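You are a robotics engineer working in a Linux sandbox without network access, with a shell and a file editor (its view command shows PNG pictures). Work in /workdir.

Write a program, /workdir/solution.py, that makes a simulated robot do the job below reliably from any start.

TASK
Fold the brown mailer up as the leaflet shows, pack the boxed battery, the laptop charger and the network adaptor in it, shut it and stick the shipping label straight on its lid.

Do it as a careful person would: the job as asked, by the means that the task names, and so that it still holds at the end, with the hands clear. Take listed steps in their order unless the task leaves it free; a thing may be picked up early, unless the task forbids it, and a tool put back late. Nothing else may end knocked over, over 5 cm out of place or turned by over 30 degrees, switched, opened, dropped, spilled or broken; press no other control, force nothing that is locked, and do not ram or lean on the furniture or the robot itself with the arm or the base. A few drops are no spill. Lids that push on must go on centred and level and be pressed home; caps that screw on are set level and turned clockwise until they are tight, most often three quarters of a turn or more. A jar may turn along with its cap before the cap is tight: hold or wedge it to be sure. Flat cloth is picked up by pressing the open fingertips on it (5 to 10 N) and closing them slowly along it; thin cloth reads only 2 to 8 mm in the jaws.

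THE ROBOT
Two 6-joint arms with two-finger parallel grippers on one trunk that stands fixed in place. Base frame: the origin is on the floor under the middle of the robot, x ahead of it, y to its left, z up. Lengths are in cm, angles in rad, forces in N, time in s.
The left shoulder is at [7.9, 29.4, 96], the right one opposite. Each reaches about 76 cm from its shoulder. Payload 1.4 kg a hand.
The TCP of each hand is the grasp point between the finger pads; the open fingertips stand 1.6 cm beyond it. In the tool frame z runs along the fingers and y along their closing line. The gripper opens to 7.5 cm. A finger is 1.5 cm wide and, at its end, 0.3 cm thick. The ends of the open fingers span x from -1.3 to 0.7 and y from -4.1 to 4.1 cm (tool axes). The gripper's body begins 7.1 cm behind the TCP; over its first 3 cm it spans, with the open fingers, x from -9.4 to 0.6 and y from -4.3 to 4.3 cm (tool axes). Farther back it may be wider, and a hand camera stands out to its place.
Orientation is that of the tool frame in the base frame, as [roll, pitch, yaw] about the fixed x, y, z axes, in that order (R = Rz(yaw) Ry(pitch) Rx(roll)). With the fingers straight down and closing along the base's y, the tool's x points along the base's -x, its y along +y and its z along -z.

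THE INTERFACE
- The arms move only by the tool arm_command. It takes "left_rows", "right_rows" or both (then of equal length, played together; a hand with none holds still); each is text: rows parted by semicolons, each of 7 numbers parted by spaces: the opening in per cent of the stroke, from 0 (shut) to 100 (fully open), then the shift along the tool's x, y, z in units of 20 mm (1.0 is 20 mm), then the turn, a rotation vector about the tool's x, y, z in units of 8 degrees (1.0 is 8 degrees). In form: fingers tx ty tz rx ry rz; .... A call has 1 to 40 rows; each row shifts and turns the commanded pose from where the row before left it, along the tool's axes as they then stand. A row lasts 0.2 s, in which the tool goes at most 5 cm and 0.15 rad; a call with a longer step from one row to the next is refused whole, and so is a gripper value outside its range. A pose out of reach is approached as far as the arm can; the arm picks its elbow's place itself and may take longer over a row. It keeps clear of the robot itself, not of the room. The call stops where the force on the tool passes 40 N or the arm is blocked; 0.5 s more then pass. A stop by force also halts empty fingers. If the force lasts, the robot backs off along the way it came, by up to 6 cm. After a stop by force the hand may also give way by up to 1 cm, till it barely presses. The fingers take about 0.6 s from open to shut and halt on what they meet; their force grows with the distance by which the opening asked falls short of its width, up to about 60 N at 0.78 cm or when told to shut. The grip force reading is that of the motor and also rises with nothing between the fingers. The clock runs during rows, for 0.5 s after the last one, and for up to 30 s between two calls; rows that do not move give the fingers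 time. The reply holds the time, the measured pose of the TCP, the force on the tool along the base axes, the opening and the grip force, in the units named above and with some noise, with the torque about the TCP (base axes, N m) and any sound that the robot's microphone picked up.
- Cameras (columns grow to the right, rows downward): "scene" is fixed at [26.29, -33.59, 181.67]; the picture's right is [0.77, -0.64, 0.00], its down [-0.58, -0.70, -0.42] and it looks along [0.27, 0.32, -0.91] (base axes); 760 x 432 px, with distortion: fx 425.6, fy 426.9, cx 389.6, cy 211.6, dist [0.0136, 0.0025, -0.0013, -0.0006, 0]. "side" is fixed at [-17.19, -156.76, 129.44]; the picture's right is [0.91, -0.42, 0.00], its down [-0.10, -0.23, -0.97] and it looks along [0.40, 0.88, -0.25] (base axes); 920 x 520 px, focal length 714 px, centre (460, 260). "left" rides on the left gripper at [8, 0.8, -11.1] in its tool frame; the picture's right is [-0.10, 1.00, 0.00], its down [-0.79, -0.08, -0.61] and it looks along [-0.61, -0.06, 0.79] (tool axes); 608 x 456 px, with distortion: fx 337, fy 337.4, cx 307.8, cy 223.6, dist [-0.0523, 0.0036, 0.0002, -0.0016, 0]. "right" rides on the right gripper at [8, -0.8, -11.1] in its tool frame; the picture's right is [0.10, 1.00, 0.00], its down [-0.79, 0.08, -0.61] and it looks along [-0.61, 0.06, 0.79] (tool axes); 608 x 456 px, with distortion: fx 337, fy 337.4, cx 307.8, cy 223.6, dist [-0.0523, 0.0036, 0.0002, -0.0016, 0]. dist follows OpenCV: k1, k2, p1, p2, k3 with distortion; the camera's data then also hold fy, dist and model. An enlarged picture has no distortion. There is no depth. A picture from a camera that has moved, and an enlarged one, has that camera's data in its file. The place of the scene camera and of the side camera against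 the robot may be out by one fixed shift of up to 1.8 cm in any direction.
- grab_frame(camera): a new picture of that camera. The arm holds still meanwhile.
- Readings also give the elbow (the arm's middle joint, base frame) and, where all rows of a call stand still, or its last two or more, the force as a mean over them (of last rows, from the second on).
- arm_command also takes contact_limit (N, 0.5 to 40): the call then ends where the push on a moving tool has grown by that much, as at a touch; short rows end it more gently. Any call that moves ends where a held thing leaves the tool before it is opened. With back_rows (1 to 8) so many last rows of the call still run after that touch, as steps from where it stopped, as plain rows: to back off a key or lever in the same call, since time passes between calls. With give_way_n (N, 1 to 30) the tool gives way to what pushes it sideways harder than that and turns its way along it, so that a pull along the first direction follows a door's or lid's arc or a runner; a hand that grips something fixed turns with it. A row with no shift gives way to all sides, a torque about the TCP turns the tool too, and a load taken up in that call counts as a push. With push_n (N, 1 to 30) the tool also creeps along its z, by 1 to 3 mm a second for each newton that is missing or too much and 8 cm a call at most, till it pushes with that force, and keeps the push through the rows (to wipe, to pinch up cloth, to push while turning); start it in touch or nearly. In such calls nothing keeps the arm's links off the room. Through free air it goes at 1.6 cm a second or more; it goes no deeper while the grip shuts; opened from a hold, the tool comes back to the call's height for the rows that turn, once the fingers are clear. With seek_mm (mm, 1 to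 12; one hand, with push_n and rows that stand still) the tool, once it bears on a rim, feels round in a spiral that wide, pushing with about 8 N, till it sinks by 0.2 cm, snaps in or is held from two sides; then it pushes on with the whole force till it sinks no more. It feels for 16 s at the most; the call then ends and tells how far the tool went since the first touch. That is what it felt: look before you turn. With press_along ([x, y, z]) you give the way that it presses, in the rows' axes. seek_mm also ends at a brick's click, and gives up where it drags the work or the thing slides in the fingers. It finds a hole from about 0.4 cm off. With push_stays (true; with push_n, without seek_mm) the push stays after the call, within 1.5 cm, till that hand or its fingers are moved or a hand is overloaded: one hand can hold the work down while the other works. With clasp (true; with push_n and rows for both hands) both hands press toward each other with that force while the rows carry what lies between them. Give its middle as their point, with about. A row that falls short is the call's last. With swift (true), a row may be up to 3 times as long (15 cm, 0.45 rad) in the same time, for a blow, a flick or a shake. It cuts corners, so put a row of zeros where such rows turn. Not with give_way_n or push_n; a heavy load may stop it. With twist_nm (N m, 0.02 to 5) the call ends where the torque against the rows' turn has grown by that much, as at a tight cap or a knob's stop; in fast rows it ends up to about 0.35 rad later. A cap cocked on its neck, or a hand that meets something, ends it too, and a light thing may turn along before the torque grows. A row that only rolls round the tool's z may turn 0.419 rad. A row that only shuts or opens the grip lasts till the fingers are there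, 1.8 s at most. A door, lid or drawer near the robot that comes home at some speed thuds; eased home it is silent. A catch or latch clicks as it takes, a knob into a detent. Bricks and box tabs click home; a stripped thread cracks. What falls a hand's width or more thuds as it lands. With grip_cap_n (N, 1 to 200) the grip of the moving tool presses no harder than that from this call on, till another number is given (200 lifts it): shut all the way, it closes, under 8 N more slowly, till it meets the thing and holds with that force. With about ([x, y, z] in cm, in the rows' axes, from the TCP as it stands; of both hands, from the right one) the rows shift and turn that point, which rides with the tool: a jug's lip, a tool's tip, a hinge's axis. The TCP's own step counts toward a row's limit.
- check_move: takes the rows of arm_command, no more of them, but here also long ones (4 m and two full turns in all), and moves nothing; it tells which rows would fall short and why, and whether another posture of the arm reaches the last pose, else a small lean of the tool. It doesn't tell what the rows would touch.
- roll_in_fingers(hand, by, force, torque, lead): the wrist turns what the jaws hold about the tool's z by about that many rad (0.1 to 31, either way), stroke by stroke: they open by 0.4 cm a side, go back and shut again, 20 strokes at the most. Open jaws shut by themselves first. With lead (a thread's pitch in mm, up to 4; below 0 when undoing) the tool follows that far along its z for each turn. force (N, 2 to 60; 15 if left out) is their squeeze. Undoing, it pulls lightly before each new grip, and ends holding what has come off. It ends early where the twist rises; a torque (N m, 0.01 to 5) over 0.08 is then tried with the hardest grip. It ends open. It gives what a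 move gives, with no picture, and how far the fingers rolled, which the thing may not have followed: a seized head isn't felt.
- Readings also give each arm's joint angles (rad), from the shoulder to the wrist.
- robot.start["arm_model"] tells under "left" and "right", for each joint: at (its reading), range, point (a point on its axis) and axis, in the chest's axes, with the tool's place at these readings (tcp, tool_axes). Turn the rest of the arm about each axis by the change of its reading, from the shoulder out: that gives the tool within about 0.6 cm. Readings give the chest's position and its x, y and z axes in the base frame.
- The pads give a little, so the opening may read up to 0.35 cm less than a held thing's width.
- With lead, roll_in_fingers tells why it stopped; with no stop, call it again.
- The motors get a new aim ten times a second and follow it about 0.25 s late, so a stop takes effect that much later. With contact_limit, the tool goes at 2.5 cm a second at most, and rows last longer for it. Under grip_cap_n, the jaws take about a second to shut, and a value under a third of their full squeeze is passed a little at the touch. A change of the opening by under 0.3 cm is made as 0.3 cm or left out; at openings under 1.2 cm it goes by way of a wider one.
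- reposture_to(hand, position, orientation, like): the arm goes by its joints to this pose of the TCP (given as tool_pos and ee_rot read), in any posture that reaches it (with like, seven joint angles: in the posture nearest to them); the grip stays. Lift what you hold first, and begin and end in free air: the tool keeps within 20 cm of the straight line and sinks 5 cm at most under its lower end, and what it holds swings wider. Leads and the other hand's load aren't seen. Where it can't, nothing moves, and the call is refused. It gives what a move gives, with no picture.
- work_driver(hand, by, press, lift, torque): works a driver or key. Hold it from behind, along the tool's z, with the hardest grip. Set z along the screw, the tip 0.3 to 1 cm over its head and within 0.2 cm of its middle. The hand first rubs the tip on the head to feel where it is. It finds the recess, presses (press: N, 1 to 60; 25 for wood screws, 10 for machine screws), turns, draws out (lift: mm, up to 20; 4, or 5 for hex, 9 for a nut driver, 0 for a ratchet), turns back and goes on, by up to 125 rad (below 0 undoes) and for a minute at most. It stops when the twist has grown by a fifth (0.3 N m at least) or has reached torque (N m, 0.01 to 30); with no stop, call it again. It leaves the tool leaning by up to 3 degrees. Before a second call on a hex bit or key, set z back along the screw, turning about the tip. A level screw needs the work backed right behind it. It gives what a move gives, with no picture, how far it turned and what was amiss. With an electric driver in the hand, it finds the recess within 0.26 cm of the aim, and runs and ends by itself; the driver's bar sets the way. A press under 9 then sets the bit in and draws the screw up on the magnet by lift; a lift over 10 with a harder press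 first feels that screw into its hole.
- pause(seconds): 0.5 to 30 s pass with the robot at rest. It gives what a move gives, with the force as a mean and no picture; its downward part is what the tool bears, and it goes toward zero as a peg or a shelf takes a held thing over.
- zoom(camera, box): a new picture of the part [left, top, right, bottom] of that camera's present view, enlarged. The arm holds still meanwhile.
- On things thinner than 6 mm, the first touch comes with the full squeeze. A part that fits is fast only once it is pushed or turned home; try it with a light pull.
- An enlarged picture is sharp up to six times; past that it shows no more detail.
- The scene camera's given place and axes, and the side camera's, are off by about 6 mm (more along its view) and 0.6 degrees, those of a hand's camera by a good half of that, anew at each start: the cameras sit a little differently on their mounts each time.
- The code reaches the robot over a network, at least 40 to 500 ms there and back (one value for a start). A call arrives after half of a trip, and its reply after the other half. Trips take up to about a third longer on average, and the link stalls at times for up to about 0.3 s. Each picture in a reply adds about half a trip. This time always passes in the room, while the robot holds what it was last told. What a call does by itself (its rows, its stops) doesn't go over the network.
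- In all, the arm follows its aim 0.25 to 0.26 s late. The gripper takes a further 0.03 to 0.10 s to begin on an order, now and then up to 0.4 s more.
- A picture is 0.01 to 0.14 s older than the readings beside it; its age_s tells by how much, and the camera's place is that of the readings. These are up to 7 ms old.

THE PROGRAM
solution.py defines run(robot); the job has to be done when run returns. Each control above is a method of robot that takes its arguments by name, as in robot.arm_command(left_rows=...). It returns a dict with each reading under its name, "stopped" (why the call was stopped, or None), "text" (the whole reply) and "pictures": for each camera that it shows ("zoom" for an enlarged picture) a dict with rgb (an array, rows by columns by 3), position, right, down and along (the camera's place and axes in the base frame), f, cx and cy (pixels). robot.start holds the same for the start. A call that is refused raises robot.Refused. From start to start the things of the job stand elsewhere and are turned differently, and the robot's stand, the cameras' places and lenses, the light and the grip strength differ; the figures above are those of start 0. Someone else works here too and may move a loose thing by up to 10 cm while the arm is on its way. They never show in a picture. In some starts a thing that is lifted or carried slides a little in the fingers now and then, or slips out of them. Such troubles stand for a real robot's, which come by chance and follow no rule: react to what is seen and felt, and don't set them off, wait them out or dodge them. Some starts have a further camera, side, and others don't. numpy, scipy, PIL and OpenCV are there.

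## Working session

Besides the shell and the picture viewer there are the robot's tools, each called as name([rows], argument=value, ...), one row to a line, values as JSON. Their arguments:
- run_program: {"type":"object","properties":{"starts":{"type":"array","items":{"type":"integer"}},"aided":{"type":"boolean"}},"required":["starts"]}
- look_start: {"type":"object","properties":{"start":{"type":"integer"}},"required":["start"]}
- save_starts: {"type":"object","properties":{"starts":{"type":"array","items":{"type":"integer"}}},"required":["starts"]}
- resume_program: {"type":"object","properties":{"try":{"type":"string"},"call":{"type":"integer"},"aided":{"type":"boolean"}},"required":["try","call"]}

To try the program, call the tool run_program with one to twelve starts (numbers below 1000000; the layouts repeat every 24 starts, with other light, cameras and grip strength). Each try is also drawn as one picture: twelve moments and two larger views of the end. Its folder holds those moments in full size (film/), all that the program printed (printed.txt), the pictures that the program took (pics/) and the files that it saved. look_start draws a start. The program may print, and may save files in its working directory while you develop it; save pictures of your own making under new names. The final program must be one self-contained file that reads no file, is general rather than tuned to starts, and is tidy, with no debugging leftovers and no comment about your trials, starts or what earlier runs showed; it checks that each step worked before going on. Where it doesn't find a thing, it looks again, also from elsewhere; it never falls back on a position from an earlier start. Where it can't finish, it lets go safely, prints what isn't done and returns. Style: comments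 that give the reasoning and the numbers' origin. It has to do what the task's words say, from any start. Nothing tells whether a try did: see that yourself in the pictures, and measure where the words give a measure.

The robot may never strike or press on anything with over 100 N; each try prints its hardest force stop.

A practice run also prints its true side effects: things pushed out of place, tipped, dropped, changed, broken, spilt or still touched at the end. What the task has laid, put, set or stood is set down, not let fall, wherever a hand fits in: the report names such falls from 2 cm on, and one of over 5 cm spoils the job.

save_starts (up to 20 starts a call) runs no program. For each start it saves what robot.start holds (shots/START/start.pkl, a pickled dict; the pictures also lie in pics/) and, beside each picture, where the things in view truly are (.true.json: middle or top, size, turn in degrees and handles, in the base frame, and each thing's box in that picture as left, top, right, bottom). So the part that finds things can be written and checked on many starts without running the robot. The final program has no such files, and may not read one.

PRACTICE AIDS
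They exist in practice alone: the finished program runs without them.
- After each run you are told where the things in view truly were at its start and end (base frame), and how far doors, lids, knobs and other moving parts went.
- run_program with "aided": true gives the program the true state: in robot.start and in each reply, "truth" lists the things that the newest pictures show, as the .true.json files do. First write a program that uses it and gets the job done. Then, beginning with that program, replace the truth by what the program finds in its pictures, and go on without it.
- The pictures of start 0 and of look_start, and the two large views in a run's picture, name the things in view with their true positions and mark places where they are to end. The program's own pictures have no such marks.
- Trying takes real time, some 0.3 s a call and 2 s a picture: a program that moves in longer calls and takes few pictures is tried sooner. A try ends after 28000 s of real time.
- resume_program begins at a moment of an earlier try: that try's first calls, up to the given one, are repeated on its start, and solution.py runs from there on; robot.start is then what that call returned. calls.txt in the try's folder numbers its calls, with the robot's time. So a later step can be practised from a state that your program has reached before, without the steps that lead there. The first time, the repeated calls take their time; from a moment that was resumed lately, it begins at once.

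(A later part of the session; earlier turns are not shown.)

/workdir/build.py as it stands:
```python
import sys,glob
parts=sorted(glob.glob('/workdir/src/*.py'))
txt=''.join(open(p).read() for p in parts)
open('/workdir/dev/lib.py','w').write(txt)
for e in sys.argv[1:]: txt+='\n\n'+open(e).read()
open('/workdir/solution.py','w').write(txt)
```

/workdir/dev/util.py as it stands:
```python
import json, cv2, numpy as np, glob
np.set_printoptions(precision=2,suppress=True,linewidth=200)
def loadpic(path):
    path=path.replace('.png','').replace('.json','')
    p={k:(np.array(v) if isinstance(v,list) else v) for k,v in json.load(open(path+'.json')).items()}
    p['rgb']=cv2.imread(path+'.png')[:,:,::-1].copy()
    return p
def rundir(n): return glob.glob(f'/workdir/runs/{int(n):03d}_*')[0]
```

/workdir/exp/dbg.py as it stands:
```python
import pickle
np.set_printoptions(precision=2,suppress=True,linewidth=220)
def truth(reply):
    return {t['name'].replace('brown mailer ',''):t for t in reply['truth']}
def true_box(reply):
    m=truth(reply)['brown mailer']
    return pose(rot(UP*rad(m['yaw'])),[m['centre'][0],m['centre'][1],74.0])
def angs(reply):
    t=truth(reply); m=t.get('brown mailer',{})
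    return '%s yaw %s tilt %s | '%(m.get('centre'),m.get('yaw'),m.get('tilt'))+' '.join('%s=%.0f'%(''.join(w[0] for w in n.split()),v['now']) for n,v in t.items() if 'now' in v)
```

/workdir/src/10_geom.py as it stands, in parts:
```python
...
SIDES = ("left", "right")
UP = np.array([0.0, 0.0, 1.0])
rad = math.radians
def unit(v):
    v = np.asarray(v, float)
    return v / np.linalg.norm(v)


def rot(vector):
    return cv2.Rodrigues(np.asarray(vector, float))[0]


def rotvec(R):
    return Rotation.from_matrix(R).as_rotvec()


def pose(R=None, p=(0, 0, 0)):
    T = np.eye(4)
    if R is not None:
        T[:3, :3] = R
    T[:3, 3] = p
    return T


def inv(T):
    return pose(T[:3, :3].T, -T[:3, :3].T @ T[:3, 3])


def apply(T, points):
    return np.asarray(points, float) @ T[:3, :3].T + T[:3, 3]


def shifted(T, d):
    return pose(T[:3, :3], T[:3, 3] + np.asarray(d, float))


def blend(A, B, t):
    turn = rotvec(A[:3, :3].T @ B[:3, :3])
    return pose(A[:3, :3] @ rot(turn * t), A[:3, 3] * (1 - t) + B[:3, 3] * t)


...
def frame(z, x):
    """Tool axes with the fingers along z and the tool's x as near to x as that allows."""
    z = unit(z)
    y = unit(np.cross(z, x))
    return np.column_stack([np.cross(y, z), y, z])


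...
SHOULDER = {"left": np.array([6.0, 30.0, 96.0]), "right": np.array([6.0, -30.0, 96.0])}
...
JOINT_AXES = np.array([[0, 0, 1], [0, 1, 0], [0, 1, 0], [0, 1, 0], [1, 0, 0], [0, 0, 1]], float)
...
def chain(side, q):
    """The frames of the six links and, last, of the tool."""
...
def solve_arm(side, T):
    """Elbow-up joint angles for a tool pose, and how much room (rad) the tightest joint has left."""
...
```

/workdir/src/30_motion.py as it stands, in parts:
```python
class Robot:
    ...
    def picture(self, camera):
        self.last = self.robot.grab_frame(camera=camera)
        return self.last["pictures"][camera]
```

```bash
cd /workdir; cat > src/20_mailer.py <<'EOF'


# ---------------------------------------------------------------------------
# The mailer. Its own frame lies on the table under the middle of its bottom
# panel: X along its length, Y from the front wall to the lid, Z up. Outlines
# are those of the flat die-cut blank, measured in enlarged pictures.
# ---------------------------------------------------------------------------
TABLE_Z = 74.0
BOARD = 0.3


def mirrored(points):
    return [(-x, y) for x, y in points[::-1]]


def both_halves(points):
    return points + mirrored(points)


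def die_line():
    """name -> (parent, point on the crease, its axis, outline); a positive turn folds a panel up."""
    panels = {
        "bottom": (None, (0, 0), (0, 0), both_halves([(10.32, -4.9), (10.32, 4.9)])),
        "front": ("bottom", (0, -4.9), (-1, 0), both_halves([(9.98, -12.12), (9.98, -4.9)])),
        "back": ("bottom", (0, 4.9), (1, 0), both_halves([(9.98, 4.9), (9.98, 12.2)])),
        "lid": ("back", (0, 12.2), (1, 0), both_halves([(9.22, 12.2), (9.22, 21.68)])),
        "flap": ("lid", (0, 21.68), (1, 0), both_halves(
            [(8.68, 21.68), (8.68, 26.15), (8.52, 26.98), (8.05, 27.67), (7.33, 28.14), (6.5, 28.3)])),
    }
    ear = [(9.98, 5.23), (13.94, 5.23), (14.35, 5.64), (14.35, 10.36), (11.87, 11.83), (9.98, 11.98)]
    ends = {
        "front ear": ("front", 9.98, [(x, -y) for x, y in ear[::-1]]),
        "back ear": ("back", 9.98, ear),
        "outer": ("bottom", 10.32, [(10.32, -4.9), (10.8, -5.02), (17.62, -5.02), (17.62, 5.02),
                                    (10.8, 5.02), (10.32, 4.9)]),
        "top": ("outer", 17.62, [(17.62, -4.62), (18.31, -4.62), (18.31, 4.62), (17.62, 4.62)]),
        "inner": ("top", 18.31, [(18.31, -4.62), (25.22, -4.32), (25.22, 4.32), (18.31, 4.62)]),
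        "wing": ("lid", 9.22, [(9.22, 12.46), (10.24, 12.56), (11.28, 12.93), (12.34, 13.47), (13.4, 14.27),
                               (14.42, 15.23), (15.48, 16.48), (15.48, 18.77), (9.22, 21.0)]),
    }
    for name, (parent, x, outline) in ends.items():
        for side, s in (("left", -1), ("right", 1)):
            up = parent if parent in panels else side + " " + parent
            panels[side + " " + name] = (up, (s * x, 0), (0, -s), outline if s > 0 else mirrored(outline))
    return panels


PANELS = die_line()
CREASES = [name for name in PANELS if name != "bottom"]


def panel_frames(angles):
    """Where each panel's flat coordinates lie in the mailer's frame, for crease angles in degrees."""
    frames = {"bottom": pose(p=(0, 0, BOARD / 2))}
    for name in CREASES:
        parent, point, axis, _ = PANELS[name]
        R = rot(np.array([*axis, 0.0]) * rad(angles.get(name, 0.0)))
        p = np.array([*point, 0.0])
        frames[name] = frames[parent] @ pose(R, p - R @ p)
    return frames


# ---------------------------------------------------------------------------
# Pictures
# ---------------------------------------------------------------------------
class View:
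    """A picture with its camera: T is the camera's pose (x right, y down, z along)."""

    def __init__(self, picture):
        self.rgb = np.asarray(picture["rgb"])
        axes = np.column_stack([picture["right"], picture["down"], picture["along"]])
        u, _, vt = np.linalg.svd(axes)
        self.T = pose(u @ vt, picture["position"])
        self.f = np.array([picture["f"], picture.get("fy", picture["f"])], float)
        self.c = np.array([picture["cx"], picture["cy"]], float)
        self.dist = np.array(picture.get("dist", np.zeros(5)), float)
        self.size = np.array(self.rgb.shape[1::-1])

    def project(self, points, T=None):
        P = apply(inv(self.T if T is None else T), points)
        n = P[..., :2] / np.maximum(P[..., 2:], 1e-3)
        k1, k2, p1, p2, _ = self.dist
        x, y = n[..., 0], n[..., 1]
        r2 = np.minimum(x * x + y * y, 3.0)
        k = 1 + k1 * r2 + k2 * r2 * r2
        d = np.stack([x * k + 2 * p1 * x * y + p2 * (r2 + 2 * x * x),
                      y * k + p1 * (r2 + 2 * y * y) + 2 * p2 * x * y], -1)
        return d * self.f + self.c

    def rays(self, pixels, T=None):
        K = np.array([[self.f[0], 0, self.c[0]], [0, self.f[1], self.c[1]], [0, 0, 1]])
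        pixels = np.asarray(pixels, float)
        n = cv2.undistortPoints(pixels.reshape(-1, 1, 2), K, self.dist).reshape(pixels.shape)
        return np.concatenate([n, np.ones_like(n[..., :1])], -1) @ (self.T if T is None else T)[:3, :3].T

    def on_plane(self, pixels, z):
        d = self.rays(pixels)
        return self.T[:3, 3] + d * ((z - self.T[2, 3]) / d[..., 2:])
EOF
python3 build.py exp/dbg.py exp/cal.py
cat > dev/calfit.py <<'EOF'
import sys; sys.path.insert(0,'/workdir/dev')
from util import *; from lib import *; import pickle
def flat_edges(step=0.5):
    pts=[];nrm=[]
    polys={n:np.array(v[3],'f4') for n,v in PANELS.items()}
    for n,P in polys.items():
        for a,b in zip(P,np.roll(P,-1,0)):
            L=np.linalg.norm(b-a); k=max(1,int(L/step)); t=(b-a)/L; o=np.array([t[1],-t[0]])
            for i in range(k):
                p=a+(b-a)*(i+.5)/k
                if any(cv2.pointPolygonTest(Q,tuple(map(float,p+o*d)),False)>=0 for Q in polys.values() for d in (.1,.4,.8)): continue
                if abs(p[0])<1.3 and p[1]<-12 or abs(p[0])>25 and abs(p[1])<1.2: continue
                pts.append([*p,BOARD]); nrm.append([*o,0])
    return np.array(pts),np.array(nrm)
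PTS,NRM=flat_edges()
def feats(v):
    f=v.rgb.astype('f4')+4
    return f[...,0]-f[...,2]*1.0, f.mean(-1)
def samp(im,p): return cv2.remap(im,p[...,0].astype('f4'),p[...,1].astype('f4'),cv2.INTER_LINEAR,borderMode=cv2.BORDER_REPLICATE)
def fit(v,B):
    T=v.T.copy(); P=apply(B,PTS); N=NRM@B[:3,:3].T
    rb,g=feats(v); R=v.rgb[...,0].astype('f4')
    for reach in (30,20,10,5,3,3):
        uv=v.project(P,T); t=v.project(P+np.cross(UP,N)*.05,T)-uv; n=np.c_[t[:,1],-t[:,0]]; n/=np.linalg.norm(n,axis=1)[:,None]+1e-9
        n*=np.sign(((v.project(P+N*.05,T)-uv)*n).sum(1))[:,None]
        s=np.arange(-reach-4,reach+4.1,.5); L=uv[:,None]+n[:,None]*s[None,:,None]
        a=samp(rb,L); r=samp(R,L)
        d=r[:,6:-10]-r[:,10:-6]; ok=(a[:,:-16]>25)&(a[:,16:]<0)&(samp(g,L)[:,16:]>50)
        d=d*ok; j=d.argmax(1); ii=np.arange(len(j))
        good=(d[ii,j]>20)&(uv>5).all(1)&(uv<v.size-5).all(1)&(j>0)&(j<d.shape[1]-1)
        j=np.clip(j,1,d.shape[1]-2); den=d[ii,j-1]-2*d[ii,j]+d[ii,j+1]
        off=s[8:-8][j]+.5*np.clip(.5*(d[ii,j-1]-d[ii,j+1])/np.where(den==0,1,den),-.5,.5)
        tg=uv+n*off[:,None]
        def res(x): 
            return np.r_[((v.project(P[good],T@pose(rot(x[:3]),x[3:]))-tg[good])*n[good]).sum(1),x[3:]*(3 if reach>5 else .1)]
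        o=least_squares(res,np.zeros(6),loss='cauchy',f_scale=reach/5); T=T@pose(rot(o.x[:3]),o.x[3:])
    e=res(o.x*0)[:-3]
    return T,good.sum(),np.median(np.abs(e)),tg[good]
if __name__=='__main__':
    D=pickle.load(open(rundir(sys.argv[1])+'/cal.pkl','rb')); B=D['B']; ims=[]
    for l in D['log']:
        v=View(l['pic']); T,n,e,tg=fit(v,B)
        M=inv(l['read'])@v.T; true=T@inv(M); l['true']=true; l['n']=n; l['cam']=T; l['M']=M; l['e']=e
        print(l['side'],n,round(e,2),'dp',true[:3,3]-l['read'][:3,3],'dR tool',np.degrees(rotvec(l['read'][:3,:3].T@true[:3,:3])),'dcam',T[:3,3]-v.T[:3,3],l['q'])
        im=v.rgb[:,:,::-1].copy()
        for p in v.project(apply(B,PTS)): cv2.circle(im,tuple(np.clip(p,-999,999).astype(int)),1,(0,0,255),-1)
        for p in v.project(apply(B,PTS),T): cv2.circle(im,tuple(np.clip(p,-999,999).astype(int)),1,(0,255,0),-1)
        ims.append(im); l.pop('pic')
    print(M)
    pickle.dump(D,open(f'/workdir/dev/cal{sys.argv[1]}.pkl','wb'))
    cv2.imwrite('/workdir/pics/cal.png',np.vstack([np.hstack(ims[i:i+3]) for i in (0,17)]))
EOF
python3 dev/calfit.py 6
```

```text
left 182 0.11 dp [-0.47 -0.64  0.12] dR tool [ 2.25 -0.52  3.76] dcam [-1.19 -0.51 -0.51] [-0.5  -0.32  2.43  0.39  0.18 -1.78]
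left 171 0.15 dp [-0.37 -0.55  0.2 ] dR tool [ 1.79 -1.21  4.1 ] dcam [-0.94 -0.41 -0.55] [-0.3   0.16  2.48 -0.19  0.33 -1.38]
left 146 0.17 dp [-0.15 -0.78  0.19] dR tool [-1.27 -0.5   2.19] dcam [-0.07 -0.72  0.2 ] [-0.84  0.49  1.94  0.36 -0.6   0.87]
left 190 0.16 dp [-0.46 -0.55  0.03] dR tool [ 2.21 -0.57  3.98] dcam [-1.24 -0.44 -0.58] [-0.52  0.06  2.25  0.19  0.27 -1.83]
left 158 0.2 dp [-0.58 -0.55  0.17] dR tool [ 1.98 -0.48  4.31] dcam [-1.33 -0.51 -0.48] [-0.36  0.18  2.22  0.03  0.37 -1.78]
left 191 0.14 dp [-0.31 -0.5   0.03] dR tool [ 1.89 -1.39  3.6 ] dcam [-0.98 -0.27 -0.56] [-0.41  0.13  2.05  0.53  0.21 -1.37]
left 126 0.17 dp [-0.22 -0.63 -0.19] dR tool [-0.67 -0.91  1.83] dcam [-0.14 -0.42 -0.16] [-0.87  0.95  1.16  1.02 -0.78  0.26]
left 215 0.15 dp [-0.16 -0.82  0.52] dR tool [-2.09 -0.03  3.35] dcam [-0.13 -0.87  0.58] [-0.46  0.01  2.12  0.5  -0.    1.38]
left 210 0.13 dp [-0.15 -0.72  0.31] dR tool [-1.67 -1.17  2.68] dcam [-0.08 -0.53  0.19] [-0.58  0.11  2.    0.59 -0.27  0.74]
left 162 0.18 dp [-0.08 -0.67  0.01] dR tool [-1.57 -1.18  3.12] dcam [ 0.03 -0.46 -0.12] [-0.52  0.84  0.9   1.25 -0.08  0.78]
left 194 0.13 dp [-0.28 -0.56  0.15] dR tool [ 1.79 -1.06  3.19] dcam [-0.76 -0.26 -0.45] [-0.62  0.09  2.31  0.15 -0.09 -1.46]
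left 221 0.2 dp [-0.22 -0.96  0.16] dR tool [-1.96  0.15  3.  ] dcam [-0.23 -1.05  0.21] [-0.46  0.47  1.27  1.2  -0.11  1.57]
left 207 0.17 dp [-0.31 -0.51 -0.23] dR tool [ 0.92 -2.28  3.93] dcam [-0.86 -0.08 -0.78] [-0.39  0.41  1.6   0.95  0.29 -0.75]
left 145 0.12 dp [-0.41 -0.42  0.16] dR tool [ 2.04 -0.49  3.56] dcam [-1.06 -0.3  -0.44] [-0.51  0.27  2.12  0.1   0.09 -1.78]
left 184 0.14 dp [-0.43 -0.53 -0.04] dR tool [ 1.58 -1.81  4.07] dcam [-1.13 -0.33 -0.67] [-0.23  0.22  1.88  0.68  0.39 -1.12]
left 227 0.16 dp [-0.12 -0.7   0.51] dR tool [-1.91 -0.51  2.97] dcam [-0.05 -0.65  0.5 ] [-0.54  0.21  2.26  0.09 -0.17  1.11]
right 173 0.14 dp [-0.11 -0.05  0.07] dR tool [1.82 2.09 0.45] dcam [-0.69  0.25 -0.02] [ 0.94  0.35  2.15  0.15  0.54 -0.99]
right 182 0.24 dp [ 0.11  0.42 -0.72] dR tool [ 2.63 -2.61  0.93] dcam [ 0.06  1.29 -0.56] [ 0.33  0.85  1.13  1.03 -0.59  0.99]
right 199 0.25 dp [ 0.26  0.11 -0.83] dR tool [ 1.28 -3.15  1.08] dcam [ 0.26  0.96 -0.74] [ 0.34  0.67  1.13  1.03 -0.59  1.4 ]
right 175 0.14 dp [ 0.36 -0.02 -0.57] dR tool [ 0.39 -3.51  0.94] dcam [ 0.28  0.81 -0.83] [ 0.48  0.75  0.91  1.28 -0.26  1.65]
right 206 0.12 dp [ 0.34 -0.   -0.47] dR tool [ 1.91 -2.9   0.71] dcam [ 0.09  0.74 -0.74] [ 0.61  0.3   1.53  0.99 -0.1   1.04]
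right 133 0.14 dp [-0.23 -0.22 -0.14] dR tool [1.03 2.49 0.53] dcam [-0.83  0.05 -0.06] [ 0.87  0.48  1.97  0.18  0.32 -1.26]
right 219 0.16 dp [-0.27  0.22  0.01] dR tool [1.23 2.59 0.66] dcam [-0.61  0.66  0.44] [ 0.41  0.53  1.26  1.1  -0.16 -1.03]
right 195 0.17 dp [-0.28  0.14  0.15] dR tool [1.1  2.75 0.5 ] dcam [-0.87  0.54  0.26] [ 0.78  0.47  1.62  0.74  0.36 -1.23]
right 187 0.13 dp [ 0.43 -0.2  -0.56] dR tool [ 1.08 -3.27  0.65] dcam [ 0.21  0.57 -0.8 ] [ 0.68  0.53  1.63  0.57 -0.17  1.41]
right 161 0.13 dp [-0.12 -0.05 -0.03] dR tool [2.05 2.06 0.52] dcam [-0.6   0.37  0.22] [ 0.75  0.69  1.23  0.96  0.06 -0.7 ]
right 186 0.15 dp [ 0.49 -0.16 -0.61] dR tool [ 0.32 -3.16  0.71] dcam [ 0.44  0.61 -0.75] [ 0.52 -0.08  2.19  0.41 -0.23  1.62]
right 170 0.14 dp [ 0.22  0.33 -0.85] dR tool [ 0.13 -3.41  1.05] dcam [ 0.39  1.16 -0.8 ] [ 0.24  0.62  1.33  0.92 -0.65  1.86]
right 226 0.13 dp [ 0.23  0.15 -0.7 ] dR tool [ 2.8  -2.26  1.  ] dcam [ 0.06  0.98 -0.55] [ 0.37  0.48  1.39  1.12 -0.51  0.78]
right 194 0.24 dp [ 0.15  0.45 -0.92] dR tool [ 1.05 -3.82  1.11] dcam [ 0.27  1.43 -0.86] [ 0.27  0.94  0.88  1.35 -0.71  1.58]
right 158 0.14 dp [ 0.28  0.37 -0.78] dR tool [ 0.68 -3.54  1.17] dcam [ 0.53  1.24 -0.74] [ 0.16  0.57  1.37  1.05 -0.66  1.71]
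right 201 0.11 dp [ 0.19  0.21 -0.15] dR tool [ 3.59 -0.63  0.55] dcam [-0.39  0.5  -0.59] [1.11 0.37 1.61 1.   0.52 0.07]
[[  0.1   -0.79  -0.61   8.02]
 [  1.     0.08   0.06  -0.83]
 [ -0.    -0.61   0.79 -11.12]
 [  0.     0.     0.     1.  ]]
```

View /workdir/pics/cal.png

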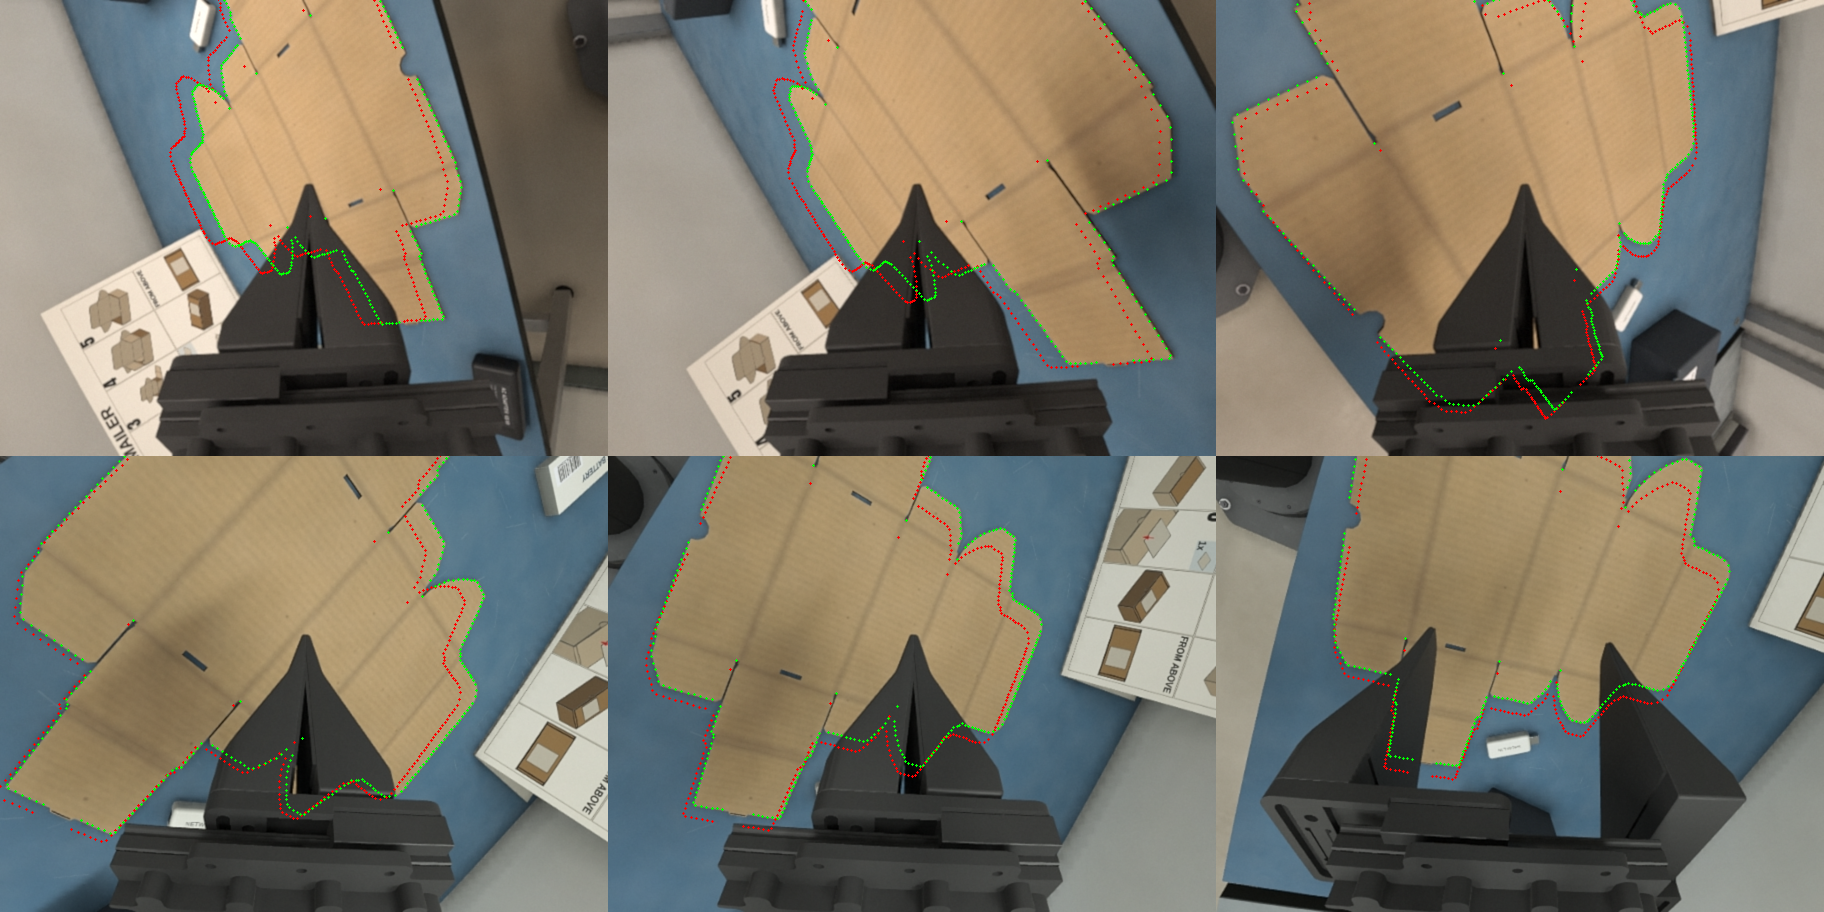

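```bash
cd /workdir; cat > dev/calmodel.py <<'EOF'
import sys; sys.path.insert(0,'/workdir/dev')
from util import *; from lib import *; import pickle
D=pickle.load(open(f'/workdir/dev/cal{sys.argv[1]}.pkl','rb'))
def grav(side,q):
    F=chain(side,q); tau=np.zeros(6)
    ms=[(1,(0,0,13),1.5),(2,(-4,0,12),1.0),(3,(0,0,5),.45),(4,(0,0,0),.4),(5,(0,0,7),.7)]
    for k,c,m in ms:
        p=apply(F[k],c)
        for j in range(k+1): tau[j]+=np.cross((p-F[j][:3,3])/100,[0,0,-9.81*m])@(F[j][:3,:3]@JOINT_AXES[j])
    return tau
for side in SIDES:
  L=[l for l in D['log'] if l['side']==side]
  M=L[0]['M']
  for l in L: l['q']=solve_arm(side,l['read'])[0]; l['g']=grav(side,l['q']); l['e']=solve_arm(side,l['cmd'])[0]-l['q']
  for name in ('off','off+grav','off+sign','off+grav+sign','off+grav+back','off+grav+gain','off+grav+base','off+grav+base+back'):
    def res(x,pr=True):
        out=[]
        for l in L:
            q=l['q']+x[:6]
            if 'grav' in name: q=q+x[12:18]*l['g']
            if 'sign' in name: q=q+x[18:24]*np.tanh(l['g']/.05)
            if 'back' in name: q=q+x[18:24]*np.tanh(l['e']/.002)
            if 'gain' in name: q=q+x[18:24]*l['q']
            T=chain(side,q)[-1]
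            if 'base' in name: T=shifted(T,x[24:27])
            T=T@M@pose(rot(x[6:9]),x[9:12])
            A=l['cam']@inv(M); Bq=T@inv(M)
            out.append(np.r_[A[:3,3]-Bq[:3,3],rotvec(A[:3,:3].T@Bq[:3,:3])*25])
        out=np.array(out)
        return np.r_[out.ravel(),x[:6]*.5,x[6:9]*5,x[9:12]*.1,x[12:24]*.5,x[24:]*.05] if pr else out
    o=least_squares(res,np.zeros(27)); e=res(o.x,False)
    print(side,name,'rms',np.sqrt((e**2).mean(0)),'off',np.degrees(o.x[:6]),'cam',np.degrees(o.x[6:9]),o.x[9:12]); print('      ',np.degrees(o.x[12:18]),np.degrees(o.x[18:24]),o.x[24:])
EOF
python3 dev/calmodel.py 6
```

```text
left off rms [0.14 0.17 0.17 0.14 0.19 0.09] off [-1.25 -0.97  1.55 -2.42 -1.08  2.3 ] cam [-0.42 -0.32 -0.21] [-0.03 -0.1  -0.02]
       [0. 0. 0. 0. 0. 0.] [0. 0. 0. 0. 0. 0.] [0. 0. 0.]
left off+grav rms [0.08 0.15 0.1  0.13 0.19 0.1 ] off [-1.34 -2.88  2.57 -1.95 -1.15  2.19] cam [-0.34 -0.24 -0.16] [ 0.01 -0.25  0.33]
       [ 0.    0.14 -0.17  0.26  1.34  0.  ] [0. 0. 0. 0. 0. 0.] [0. 0. 0.]
left off+sign rms [0.15 0.15 0.18 0.13 0.16 0.11] off [-1.27 -0.52  0.8  -1.3  -1.09  2.25] cam [-0.33 -0.3  -0.19] [-0.03 -0.1  -0.01]
       [-0.  0.  0. -0. -0. -0.] [ 0.   -0.52  0.8  -1.18  0.16  0.  ] [0. 0. 0.]
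left off+grav+sign rms [0.09 0.15 0.1  0.12 0.17 0.12] off [-1.35 -1.5   1.2  -1.23 -1.17  2.17] cam [-0.3  -0.26 -0.17] [ 0.01 -0.26  0.35]
       [-0.    0.15 -0.13  0.6   1.17  0.  ] [-0.   -1.5   1.2  -0.92  0.06  0.  ] [0. 0. 0.]
left off+grav+back rms [0.09 0.16 0.09 0.12 0.18 0.11] off [-1.35 -2.72  2.49 -1.94 -1.14  2.19] cam [-0.31 -0.21 -0.15] [ 0.03 -0.24  0.31]
       [ 0.    0.13 -0.16  0.21  1.72 -0.  ] [-0.01  0.08  0.09  0.01  0.08  0.05] [0. 0. 0.]
left off+grav+gain rms [0.09 0.14 0.1  0.11 0.15 0.09] off [-1.79  2.6   0.98 -1.57 -1.2   2.11] cam [-0.41 -0.27 -0.2 ] [ 0.04 -0.07  0.05]
       [-0.   -0.71  0.37 -0.59 -1.33 -0.  ] [-0.83  5.43 -0.65 -0.75 -1.01 -0.11] [0. 0. 0.]
left off+grav+base rms [0.06 0.07 0.08 0.03 0.05 0.05] off [ 0.53 -0.89  0.62 -1.93 -0.31  3.74] cam [-0.28 -0.01  0.04] [ 0.01 -0.18  0.34]
       [-0.    0.05 -0.05  0.2   0.27  0.  ] [-0. -0. -0.  0.  0. -0.] [-1.12 -0.75  0.06]
left off+grav+base+back rms [0.04 0.05 0.07 0.03 0.05 0.05] off [ 0.59 -0.37  0.08 -1.82 -0.28  3.77] cam [-0.27  0.02  0.05] [ 0.02 -0.12  0.19]
       [ 0.    0.02 -0.02  0.05  0.48 -0.  ] [-0.13  0.03  0.07  0.    0.02 -0.03] [-1.17 -0.75 -0.06]
right off rms [0.09 0.17 0.15 0.06 0.06 0.04] off [ 0.94  0.06 -0.28  0.63  3.31  1.6 ] cam [-0.35 -0.11 -0.16] [ 0.27 -0.04  0.37]
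       [0. 0. 0. 0. 0. 0.] [0. 0. 0. 0. 0. 0.] [0. 0. 0.]
right off+grav rms [0.08 0.16 0.13 0.09 0.05 0.04] off [ 0.97  0.7  -0.19  0.49  3.38  1.65] cam [-0.44 -0.1  -0.14] [ 0.24 -0.02  0.31]
       [ 0.   -0.05 -0.03  0.22 -0.64  0.  ] [0. 0. 0. 0. 0. 0.] [0. 0. 0.]
right off+sign rms [0.08 0.16 0.15 0.06 0.06 0.04] off [ 0.94  0.04 -0.15  0.49  3.32  1.61] cam [-0.39 -0.11 -0.16] [ 0.27 -0.04  0.37]
       [ 0.  0.  0. -0.  0.  0.] [ 0.    0.04 -0.15  0.18 -0.05  0.  ] [0. 0. 0.]
right off+grav+sign rms [0.08 0.16 0.12 0.08 0.06 0.04] off [ 0.98  0.34 -0.05  0.42  3.37  1.65] cam [-0.41 -0.1  -0.15] [ 0.24 -0.01  0.3 ]
       [-0.   -0.05 -0.05  0.19 -1.15  0.  ] [ 0.    0.34 -0.05  0.08  0.14  0.  ] [0. 0. 0.]
right off+grav+back rms [0.08 0.15 0.12 0.08 0.06 0.05] off [ 1.    0.67 -0.21  0.46  3.38  1.64] cam [-0.46 -0.09 -0.14] [ 0.24 -0.    0.28]
       [ 0.   -0.04 -0.03  0.16 -0.71 -0.  ] [-0.09 -0.05 -0.01 -0.03 -0.02  0.04] [0. 0. 0.]
right off+grav+gain rms [0.06 0.14 0.13 0.07 0.05 0.05] off [ 1.26  1.11 -2.04  0.03  3.36  1.59] cam [-0.47 -0.05 -0.11] [0.24 0.09 0.16]
       [-0.   -0.1   0.18 -0.02  2.47 -0.  ] [-0.49  0.62  0.46  0.41  1.32  0.09] [0. 0. 0.]
right off+grav+base rms [0.07 0.13 0.12 0.05 0.05 0.03] off [ 0.89 -1.52  1.41  0.86  3.35  1.54] cam [-0.43 -0.1  -0.14] [ 0.22  0.24 -0.07]
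       [-0.    0.04 -0.12  0.05 -0.5  -0.  ] [ 0.  0.  0. -0.  0. -0.] [ 0.54  0.48 -0.81]
right off+grav+base+back rms [0.06 0.12 0.11 0.04 0.05 0.03] off [ 0.9  -1.67  1.45  0.97  3.35  1.51] cam [-0.46 -0.09 -0.13] [ 0.22  0.28 -0.17]
       [ 0.    0.05 -0.14  0.06 -0.62  0.  ] [-0.12 -0.06  0.02 -0.01 -0.01 -0.  ] [ 0.57  0.53 -0.95]
```

```bash
cd /workdir; cat > dev/calmodel.py <<'EOF'
import sys; sys.path.insert(0,'/workdir/dev')
from util import *; from lib import *; import pickle
D=pickle.load(open(f'/workdir/dev/cal{sys.argv[1]}.pkl','rb'))
def grav(side,q):
    F=chain(side,q); tau=np.zeros(6)
    ms=[(1,(0,0,13),1.5),(2,(-4,0,12),1.0),(3,(0,0,5),.45),(4,(0,0,0),.4),(5,(0,0,7),.7)]
    for k,c,m in ms:
        p=apply(F[k],c)
        for j in range(k+1): tau[j]+=np.cross((p-F[j][:3,3])/100,[0,0,-9.81*m])@(F[j][:3,:3]@JOINT_AXES[j])
    return tau
for side in SIDES:
  L=[l for l in D['log'] if l['side']==side]
  M=L[0]['M']
  for l in L: l['q']=solve_arm(side,l['read'])[0]; l['g']=grav(side,l['q']); l['e']=solve_arm(side,l['cmd'])[0]-l['q']
  for name in ('base','base+tilt','base+tilt+grav','base+tilt+back','base+tilt+gain','base+tilt+sign','base+tilt+grav+back'):
    def res(x,pr=True):
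        out=[]
        for l in L:
            q=l['q']+x[:6]
            if 'grav' in name: q=q+x[12:18]*l['g']
            if 'sign' in name: q=q+x[18:24]*np.tanh(l['g']/.05)
            if 'back' in name: q=q+x[18:24]*np.tanh(l['e']/.002)
            if 'gain' in name: q=q+x[18:24]*l['q']
            T=chain(side,q)[-1]
            if 'tilt' in name: S=pose(p=SHOULDER[side]); T=S@pose(rot([x[27],x[28],0]))@inv(S)@T
            if 'base' in name: T=shifted(T,x[24:27])
            T=T@M@pose(rot(x[6:9]),x[9:12])
            A=l['cam']@inv(M); Bq=T@inv(M)
            out.append(np.r_[A[:3,3]-Bq[:3,3],rotvec(A[:3,:3].T@Bq[:3,:3])*25])
        out=np.array(out)
        return np.r_[out.ravel(),x[:6]*.5,x[6:9]*5,x[9:12]*.1,x[12:24]*.5,x[24:]*.05] if pr else out
    o=least_squares(res,np.zeros(29)); e=res(o.x,False)
    print(side,name,'rms',np.sqrt((e**2).mean(0)),'off',np.degrees(o.x[:6]),'cam',np.degrees(o.x[6:9]),o.x[9:12]); print('      ',np.degrees(o.x[12:18]),np.degrees(o.x[18:24]),o.x[24:27],np.degrees(o.x[27:]))
EOF
python3 dev/calmodel.py 6
```

```text
left base rms [0.06 0.08 0.09 0.03 0.05 0.05] off [ 0.62 -0.07  0.17 -2.09 -0.27  3.83] cam [-0.3  -0.01  0.04] [ 0.01 -0.18  0.35]
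       [-0. -0. -0.  0.  0.  0.] [ 0. -0.  0. -0.  0. -0.] [-1.28 -0.72  0.21] [0. 0.]
left base+tilt rms [0.05 0.06 0.05 0.04 0.05 0.05] off [ 0.44 -0.16  0.11 -1.93  0.12  3.39] cam [-0.33 -0.07 -0.02] [ 0.03 -0.17  0.28]
       [ 0. -0.  0.  0.  0. -0.] [-0.  0. -0. -0. -0. -0.] [-1.12 -0.58  0.1 ] [ 0.54 -0.28]
left base+tilt+grav rms [0.05 0.06 0.05 0.03 0.05 0.05] off [ 0.37 -0.55  0.49 -1.8   0.07  3.34] cam [-0.31 -0.06 -0.01] [ 0.03 -0.16  0.27]
       [-0.    0.03 -0.04  0.08  0.47  0.  ] [-0.  0.  0. -0. -0. -0.] [-0.99 -0.61 -0.03] [ 0.4  -0.48]
left base+tilt+back rms [0.04 0.04 0.05 0.03 0.04 0.04] off [ 0.49 -0.08 -0.18 -1.75  0.09  3.46] cam [-0.34 -0.05 -0.01] [ 0.03 -0.11  0.14]
       [ 0.  0.  0.  0.  0. -0.] [-0.12  0.02  0.02  0.    0.   -0.01] [-1.13 -0.62 -0.09] [ 0.48 -0.23]
left base+tilt+gain rms [0.04 0.05 0.04 0.03 0.04 0.04] off [-0.09  0.16  1.07 -1.31  0.01  3.31] cam [-0.31 -0.07 -0.02] [ 0.03  0.02 -0.05]
       [ 0.  0.  0. -0. -0.  0.] [-0.75 -0.12 -0.5  -0.43 -0.5   0.  ] [-0.85 -0.65 -0.44] [ 0.15 -0.88]
left base+tilt+sign rms [0.05 0.07 0.05 0.04 0.04 0.05] off [ 0.41  0.02  0.08 -1.89  0.13  3.37] cam [-0.27 -0.07 -0.02] [ 0.03 -0.17  0.27]
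       [-0. -0. -0. -0.  0.  0.] [ 0.    0.02  0.08 -0.06  0.11 -0.  ] [-1.11 -0.58  0.09] [ 0.42 -0.51]
left base+tilt+grav+back rms [0.04 0.04 0.05 0.03 0.04 0.04] off [ 0.43  0.1  -0.09 -1.7   0.07  3.42] cam [-0.29 -0.04 -0.  ] [ 0.03 -0.11  0.14]
       [-0.    0.02  0.01  0.01  1.   -0.  ] [-0.12  0.01  0.   -0.02  0.02  0.02] [-1.05 -0.62 -0.15] [ 0.22 -0.73]
right base rms [0.06 0.13 0.12 0.06 0.05 0.03] off [ 0.92 -0.93  0.79  0.62  3.34  1.57] cam [-0.36 -0.1  -0.14] [0.23 0.18 0.02]
       [ 0. -0.  0. -0. -0.  0.] [ 0.  0.  0. -0.  0. -0.] [ 0.46  0.39 -0.55] [0. 0.]
right base+tilt rms [0.06 0.12 0.06 0.06 0.04 0.03] off [1.3  0.02 0.55 0.43 2.91 2.11] cam [-0.39 -0.02 -0.05] [0.15 0.17 0.13]
       [ 0.  0. -0. -0.  0. -0.] [-0.  0.  0.  0. -0. -0.] [ 0.51 -0.   -0.33] [-0.26 -0.84]
right base+tilt+grav rms [0.06 0.12 0.06 0.05 0.03 0.03] off [ 1.22 -0.68  0.67  0.52  2.87  2.04] cam [-0.39 -0.04 -0.06] [0.16 0.2  0.08]
       [-0.    0.04  0.01  0.06  0.02 -0.  ] [ 0. -0.  0. -0.  0.  0.] [ 0.57  0.11 -0.49] [-0.28 -0.83]
right base+tilt+back rms [0.05 0.11 0.05 0.06 0.04 0.03] off [1.34 0.11 0.5  0.42 2.81 2.12] cam [-0.4  -0.01 -0.03] [0.14 0.23 0.  ]
       [-0. -0.  0. -0.  0.  0.] [-0.18 -0.02  0.02  0.03  0.02 -0.03] [ 0.53  0.02 -0.42] [-0.33 -0.89]
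right base+tilt+gain rms [0.06 0.1  0.06 0.05 0.04 0.03] off [1.6  0.22 1.35 0.86 2.8  2.09] cam [-0.41 -0.01 -0.04] [ 0.16  0.37 -0.18]
       [-0.  0.  0. -0.  0. -0.] [-0.56 -0.18 -0.49 -0.35 -0.23  0.04] [ 0.64  0.12 -0.78] [-0.12 -1.16]
right base+tilt+sign rms [0.06 0.12 0.06 0.06 0.04 0.03] off [1.32 0.13 0.31 0.3  2.9  2.13] cam [-0.34 -0.02 -0.05] [0.15 0.15 0.15]
       [-0. -0.  0.  0. -0.  0.] [0.   0.13 0.31 0.06 0.13 0.  ] [ 0.51 -0.01 -0.29] [-0.1  -1.05]
right base+tilt+grav+back rms [0.05 0.1  0.05 0.05 0.04 0.03] off [ 1.25 -0.78  0.53  0.58  2.77  2.04] cam [-0.42 -0.03 -0.05] [ 0.15  0.27 -0.05]
       [ 0.    0.05  0.02  0.03 -0.13  0.  ] [-0.18 -0.02  0.01  0.01  0.02 -0.04] [ 0.6   0.14 -0.62] [-0.4  -0.81]
```

```bash
cd /workdir; cat > src/30_motion.py <<'EOF'


class Calibration:
    """How an arm truly stands: zero errors of its joints, a small shift and tilt of its foot,
    and the seat of its camera."""

    def __init__(self, side, x=None):
        x = np.zeros(17) if x is None else x
        self.side, self.x, self.offsets = side, x, x[:6]
        S = pose(p=SHOULDER[side])
        self.foot = S @ pose(rot([x[6], x[7], 0]), x[8:11]) @ inv(S)
        self.seat = pose(rot(x[11:14]), x[14:17])

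    def true_pose(self, T):
        return self.foot @ chain(self.side, solve_arm(self.side, T)[0] + self.offsets)[-1]

    def joints(self, T):
        return solve_arm(self.side, inv(self.foot) @ T)[0] - self.offsets

    def command(self, T):
        return chain(self.side, self.joints(T))[-1]


class Robot:
    def __init__(self, robot):
        self.robot = robot
        self.reply = robot.start
        self.cal = {s: Calibration(s) for s in SIDES}
        self.cmd = {s: self.read(s) for s in SIDES}
        self.grip = {s: 100.0 for s in SIDES}

    def read(self, side):
        R = Rotation.from_euler("xyz", self.reply[side + "_ee_rot"]).as_matrix()
        return pose(R, self.reply[side + "_tool_pos"])

    def at(self, side):
        return self.cal[side].true_pose(self.read(side))

    def aim(self, side):
        return self.cal[side].true_pose(self.cmd[side])

    def force(self, side):
        return np.array(self.reply[side + "_contact_force"])

    def steps(self, side, goals, speed, grip=None):
        out, A = [], self.aim(side)
        g = self.grip[side] if grip is None else grip
        for B in goals:
            n = max(np.linalg.norm(B[:3, 3] - A[:3, 3]) / (speed * 0.2),
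                    np.linalg.norm(rotvec(A[:3, :3].T @ B[:3, :3])) / min(0.13, 0.03 + speed * 0.01), 1)
            n = math.ceil(n - 1e-6)
            out += [(blend(A, B, (k + 1) / n), g) for k in range(n)]
            A = B
        return out

    def play(self, plans, **options):
        n = max(len(p) for p in plans.values())
        plans = {s: p + [p[-1]] * (n - len(p)) for s, p in plans.items()}
        for s, p in plans.items():
            room = min(solve_arm(s, T)[1] for T, g in p)
            if room < 0.03:
                print('!! tight', s, round(room, 2), min((solve_arm(s, T) for T, g in p), key=lambda a: a[1])[0])
        for first in range(0, n, 40):
            rows = {}
            for side, plan in plans.items():
                text = []
                for T, g in plan[first:first + 40]:
                    T = self.cal[side].command(T)
                    D = inv(self.cmd[side]) @ T
                    row = [g, *(D[:3, 3] / 2.0), *(rotvec(D[:3, :3]) / rad(8))]
                    text.append(" ".join("%.5f" % v for v in row))
                    self.cmd[side], self.grip[side] = T, g
                rows[side + "_rows"] = ";".join(text)
            self.reply = self.robot.arm_command(**rows, **options)
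            if self.reply["stopped"]:
                for side in plans:
                    self.cmd[side] = self.read(side)
                return self.reply["stopped"]
        return None

    def move(self, side, goals, speed=15, grip=None, **options):
        if isinstance(goals, np.ndarray):
            goals = [goals]
        return self.play({side: self.steps(side, goals, speed, grip)}, **options)

    def picture(self, camera):
        self.last = self.robot.grab_frame(camera=camera)
        return self.last["pictures"][camera]
EOF
cat > dev/calsave.py <<'EOF'
import sys; sys.path.insert(0,'/workdir/dev')
from util import *; from lib import *; import pickle
from calfit import fit
D=pickle.load(open(f'/workdir/dev/cal6.pkl','rb')); out={}
for side in SIDES:
    L=[l for l in D['log'] if l['side']==side]; M=L[0]['M']
    def res(x):
        c=Calibration(side,x); o=[]
        for l in L:
            A=l['cam']@inv(M); Bq=c.true_pose(l['read'])@M@c.seat@inv(M)
            o.append(np.r_[A[:3,3]-Bq[:3,3],rotvec(A[:3,:3].T@Bq[:3,:3])*25]/.06)
        return np.r_[np.ravel(o),x[:6]/rad(2),x[6:8]/rad(.7),x[8:11]/.7,x[11:14]/rad(.25),x[14:]/.2]
    out[side]=least_squares(res,np.zeros(17),loss='soft_l1').x
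    print(side,[round(float(v),5) for v in out[side]])
p=loadpic('/workdir/runs/003_start4/pics/006_zoom'); v=View(p); T,n,e,_=fit(v,D['B']); print(n,e,inv(v.T)@T)
open('/workdir/exp/cal4.py','w').write('CAL4='+repr({s:[round(float(v),6) for v in x] for s,x in out.items()})+'\nSCENE4='+repr(np.round(inv(v.T)@T,6).tolist())+'''
def setup(robot):
    R=Robot(robot)
    for s in SIDES: R.cal[s]=Calibration(s,np.array(CAL4[s]))
    return R
''')
EOF
python3 build.py; python3 dev/calsave.py
cat > exp/e.py <<'EOF'
def run(robot):
    R=setup(robot); log=[]
    R.move('left',pose(frame([0,0,-1],[-1,0,0]),[28,42,98]))
    v=View(robot.start['pictures']['scene'])
    P=np.array([45,-12,120.]); d=unit(P-v.T[:3,3])
    for name,Rm,g in (('a',frame(np.cross(d,[0,-1,0]),d*-1),0),('a',frame(np.cross(d,[0,-1,0]),d*-1),100),('b',frame(np.cross(d,[0,-1,0]),[0,1,0]),0),('b',frame(np.cross(d,[0,-1,0]),[0,1,0]),100)):
        Rm=frame(Rm[:,2]*np.sign(Rm[0,2]),Rm[:,0] if name=='b' else d)
        T=pose(Rm,P)
        print(solve_arm('right',T))
        R.move('right',T,grip=g); R.move('right',[T]*4)
        c=v.project(apply(T,[-3,0,-6]))
        p=robot.zoom(camera='scene',box=[float(c[0]-70),float(c[1]-55),float(c[0]+70),float(c[1]+55)])['pictures']['zoom']
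        log.append(dict(T=R.at('right'),pic=p,hand=R.picture('right')))
    pickle.dump(log,open('log.pkl','wb'))
EOF
python3 build.py exp/dbg.py exp/cal4.py exp/e.py
```

```text
left [0.00718, -0.00539, 0.00191, -0.0325, 0.00153, 0.05901, 0.00972, -0.0036, -1.09084, -0.58031, 0.04718, -0.00543, -0.00109, -0.00043, 0.02678, -0.15672, 0.25858]
right [0.02213, -0.00105, 0.00975, 0.00716, 0.05149, 0.03613, -0.00456, -0.01322, 0.48341, 0.03368, -0.31935, -0.00636, -0.00054, -0.00094, 0.16235, 0.17351, 0.1349]
291 0.16285000710525527 [[ 1.    0.01  0.   -0.1 ]
 [-0.01  1.   -0.02  2.64]
 [-0.    0.02  1.   -0.57]
 [ 0.    0.    0.    1.  ]]
```

run_program(starts=[4])

```text
start 4: the program ran to its end; ended at 19 s after 17 calls; force stops 0; side effects: none; picture: runs/007_start4/film.png
truly, at the start (base frame, cm): brown mailer middle [45.3, 2.2, 74.1], turned -81.0 degrees; boxed battery middle [56.8, 41.1, 74.8], turned -91.0 degrees; brown mailer inside top [45.7, 2.2, 74.3], turned -81.0 degrees; laptop charger middle [33.1, 35.3, 75.1], turned 85.0 degrees; network adaptor middle [58.2, -16.3, 74.8], turned 33.0 degrees; shipping label middle [58.4, -30.0, 81.5], turned -102.0 degrees; brown mailer left front ear middle [35.1, 12.9, 74.1], turned to -0.0 degrees (shut 90.0, open 0.0); brown mailer left inner wall middle [42.0, 23.8, 74.1], turned to 0.0 degrees (shut 90.0, open 0.0); brown mailer left wall top middle [42.6, 19.9, 74.1], turned to 0.0 degrees (shut 90.0, open 0.0); brown mailer left outer wall middle [43.2, 16.0, 74.1], turned to -0.0 degrees (shut 90.0, open 0.0); brown mailer left back ear middle [51.7, 15.4, 74.1], turned to 0.0 degrees (shut 90.0, open 0.0); brown mailer front wall middle [36.8, 0.9, 74.1], turned to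 -0.0 degrees (shut 90.0, open 0.0); brown mailer left lid wing middle [60.1, 16.4, 74.1], turned to 0.0 degrees (shut 90.0, open 0.0); brown mailer back wall middle [53.7, 3.4, 74.1], turned to -0.0 degrees (shut 90.0, open 0.0); brown mailer right inner wall middle [48.5, -19.5, 74.1], turned to 0.0 degrees (shut 90.0, open 0.0); brown mailer right front ear middle [38.8, -11.1, 74.1], turned to -0.0 degrees (shut 90.0, open 0.0)
truly, at the end (base frame, cm): brown mailer middle [45.3, 2.2, 74.1], turned -81.0 degrees; boxed battery middle [56.8, 41.1, 74.8], turned -91.0 degrees; brown mailer inside top [45.7, 2.2, 74.3], turned -81.0 degrees; laptop charger middle [33.1, 35.3, 75.1], turned 85.0 degrees; network adaptor middle [58.2, -16.3, 74.8], turned 33.0 degrees; shipping label middle [58.4, -30.0, 81.5], turned -102.0 degrees; brown mailer left inner wall middle [42.0, 23.8, 74.1], turned to 0.0 degrees (shut 90.0, open 0.0); brown mailer left wall top middle [42.6, 19.9, 74.1], turned to 0.0 degrees (shut 90.0, open 0.0); brown mailer left front ear middle [35.1, 12.9, 74.1], turned to -0.0 degrees (shut 90.0, open 0.0); brown mailer left outer wall middle [43.2, 16.0, 74.1], turned to -0.0 degrees (shut 90.0, open 0.0); brown mailer left back ear middle [51.7, 15.4, 74.1], turned to 0.0 degrees (shut 90.0, open 0.0)
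truly, parts that move: brown mailer left front ear turns from 90 (shut) to 0 (open) degrees: -0 at the start, -0 to -0 on the way, -0 at the end; brown mailer left inner wall turns from 90 (shut) to 0 (open) degrees: 0 at the start, 0 to 0 on the way, 0 at the end; brown mailer left wall top turns from 90 (shut) to 0 (open) degrees: 0 at the start, 0 to 0 on the way, 0 at the end; brown mailer left outer wall turns from 90 (shut) to 0 (open) degrees: -0 at the start, -0 to -0 on the way, -0 at the end; brown mailer left back ear turns from 90 (shut) to 0 (open) degrees: 0 at the start, 0 to 0 on the way, 0 at the end; brown mailer front wall turns from 90 (shut) to 0 (open) degrees: -0 at the start, -0 to -0 on the way, -0 at the end; brown mailer left lid wing turns from 90 (shut) to 0 (open) degrees: 0 at the start, 0 to 0 on the way, 0 at the end; brown mailer back wall turns from 90 (shut) to 0 (open) degrees: -0 at the start, -0 to -0 on the way, -0 at the end
(array([ 0.69, -0.18,  2.25, -0.93,  0.65, -0.3 ]), np.float64(0.6076623536677044))
(array([ 0.69, -0.18,  2.25, -0.93,  0.65, -0.3 ]), np.float64(0.6076623536677044))
(array([ 0.53, -0.19,  2.42, -1.05,  0.5 ,  1.38]), np.float64(0.48851134846461974))
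(array([ 0.53, -0.19,  2.42, -1.05,  0.5 ,  1.38]), np.float64(0.48851134846461974))
```

```bash
cd /workdir; cat > dev/hand.py <<'EOF'
import sys; sys.path.insert(0,'/workdir/dev')
from util import *; from lib import *; import pickle
exec(open('/workdir/exp/cal4.py').read())
L=pickle.load(open(rundir(7)+'/log.pkl','rb')); ims=[]
S=36
for i,l in enumerate(L):
    v=View(l['pic']); v.T=v.T@np.array(SCENE4); T=l['T']
    a=np.arange(-11,11,1/S); z=np.arange(-11,3,1/S); A,Z=np.meshgrid(a,z)
    P=np.stack([0*A,A,Z],-1) if i<2 else np.stack([A-1,0*A,Z],-1)
    uv=v.project(apply(T,P)).astype('f4')
    im=cv2.remap(v.rgb[:,:,::-1].copy(),uv[...,0],uv[...,1],cv2.INTER_CUBIC); im=(255*(im/255.)**.6).astype('u1')
    o=0 if i<2 else 1
    for k in range(-11,11):
        cv2.line(im,(int((k+11)*S),0),(int((k+11)*S),im.shape[0]),(0,0,255) if k==o else (0,200,200),1)
        cv2.line(im,(0,int((k+11)*S)),(im.shape[1],int((k+11)*S)),(0,0,255) if k==0 else (0,200,200),1)
    ims.append(im)
cv2.imwrite('/workdir/pics/hand.png',np.vstack([np.hstack(ims[:2]),np.hstack(ims[2:])]))
EOF
python3 dev/hand.py
```

```text
(no output)
```

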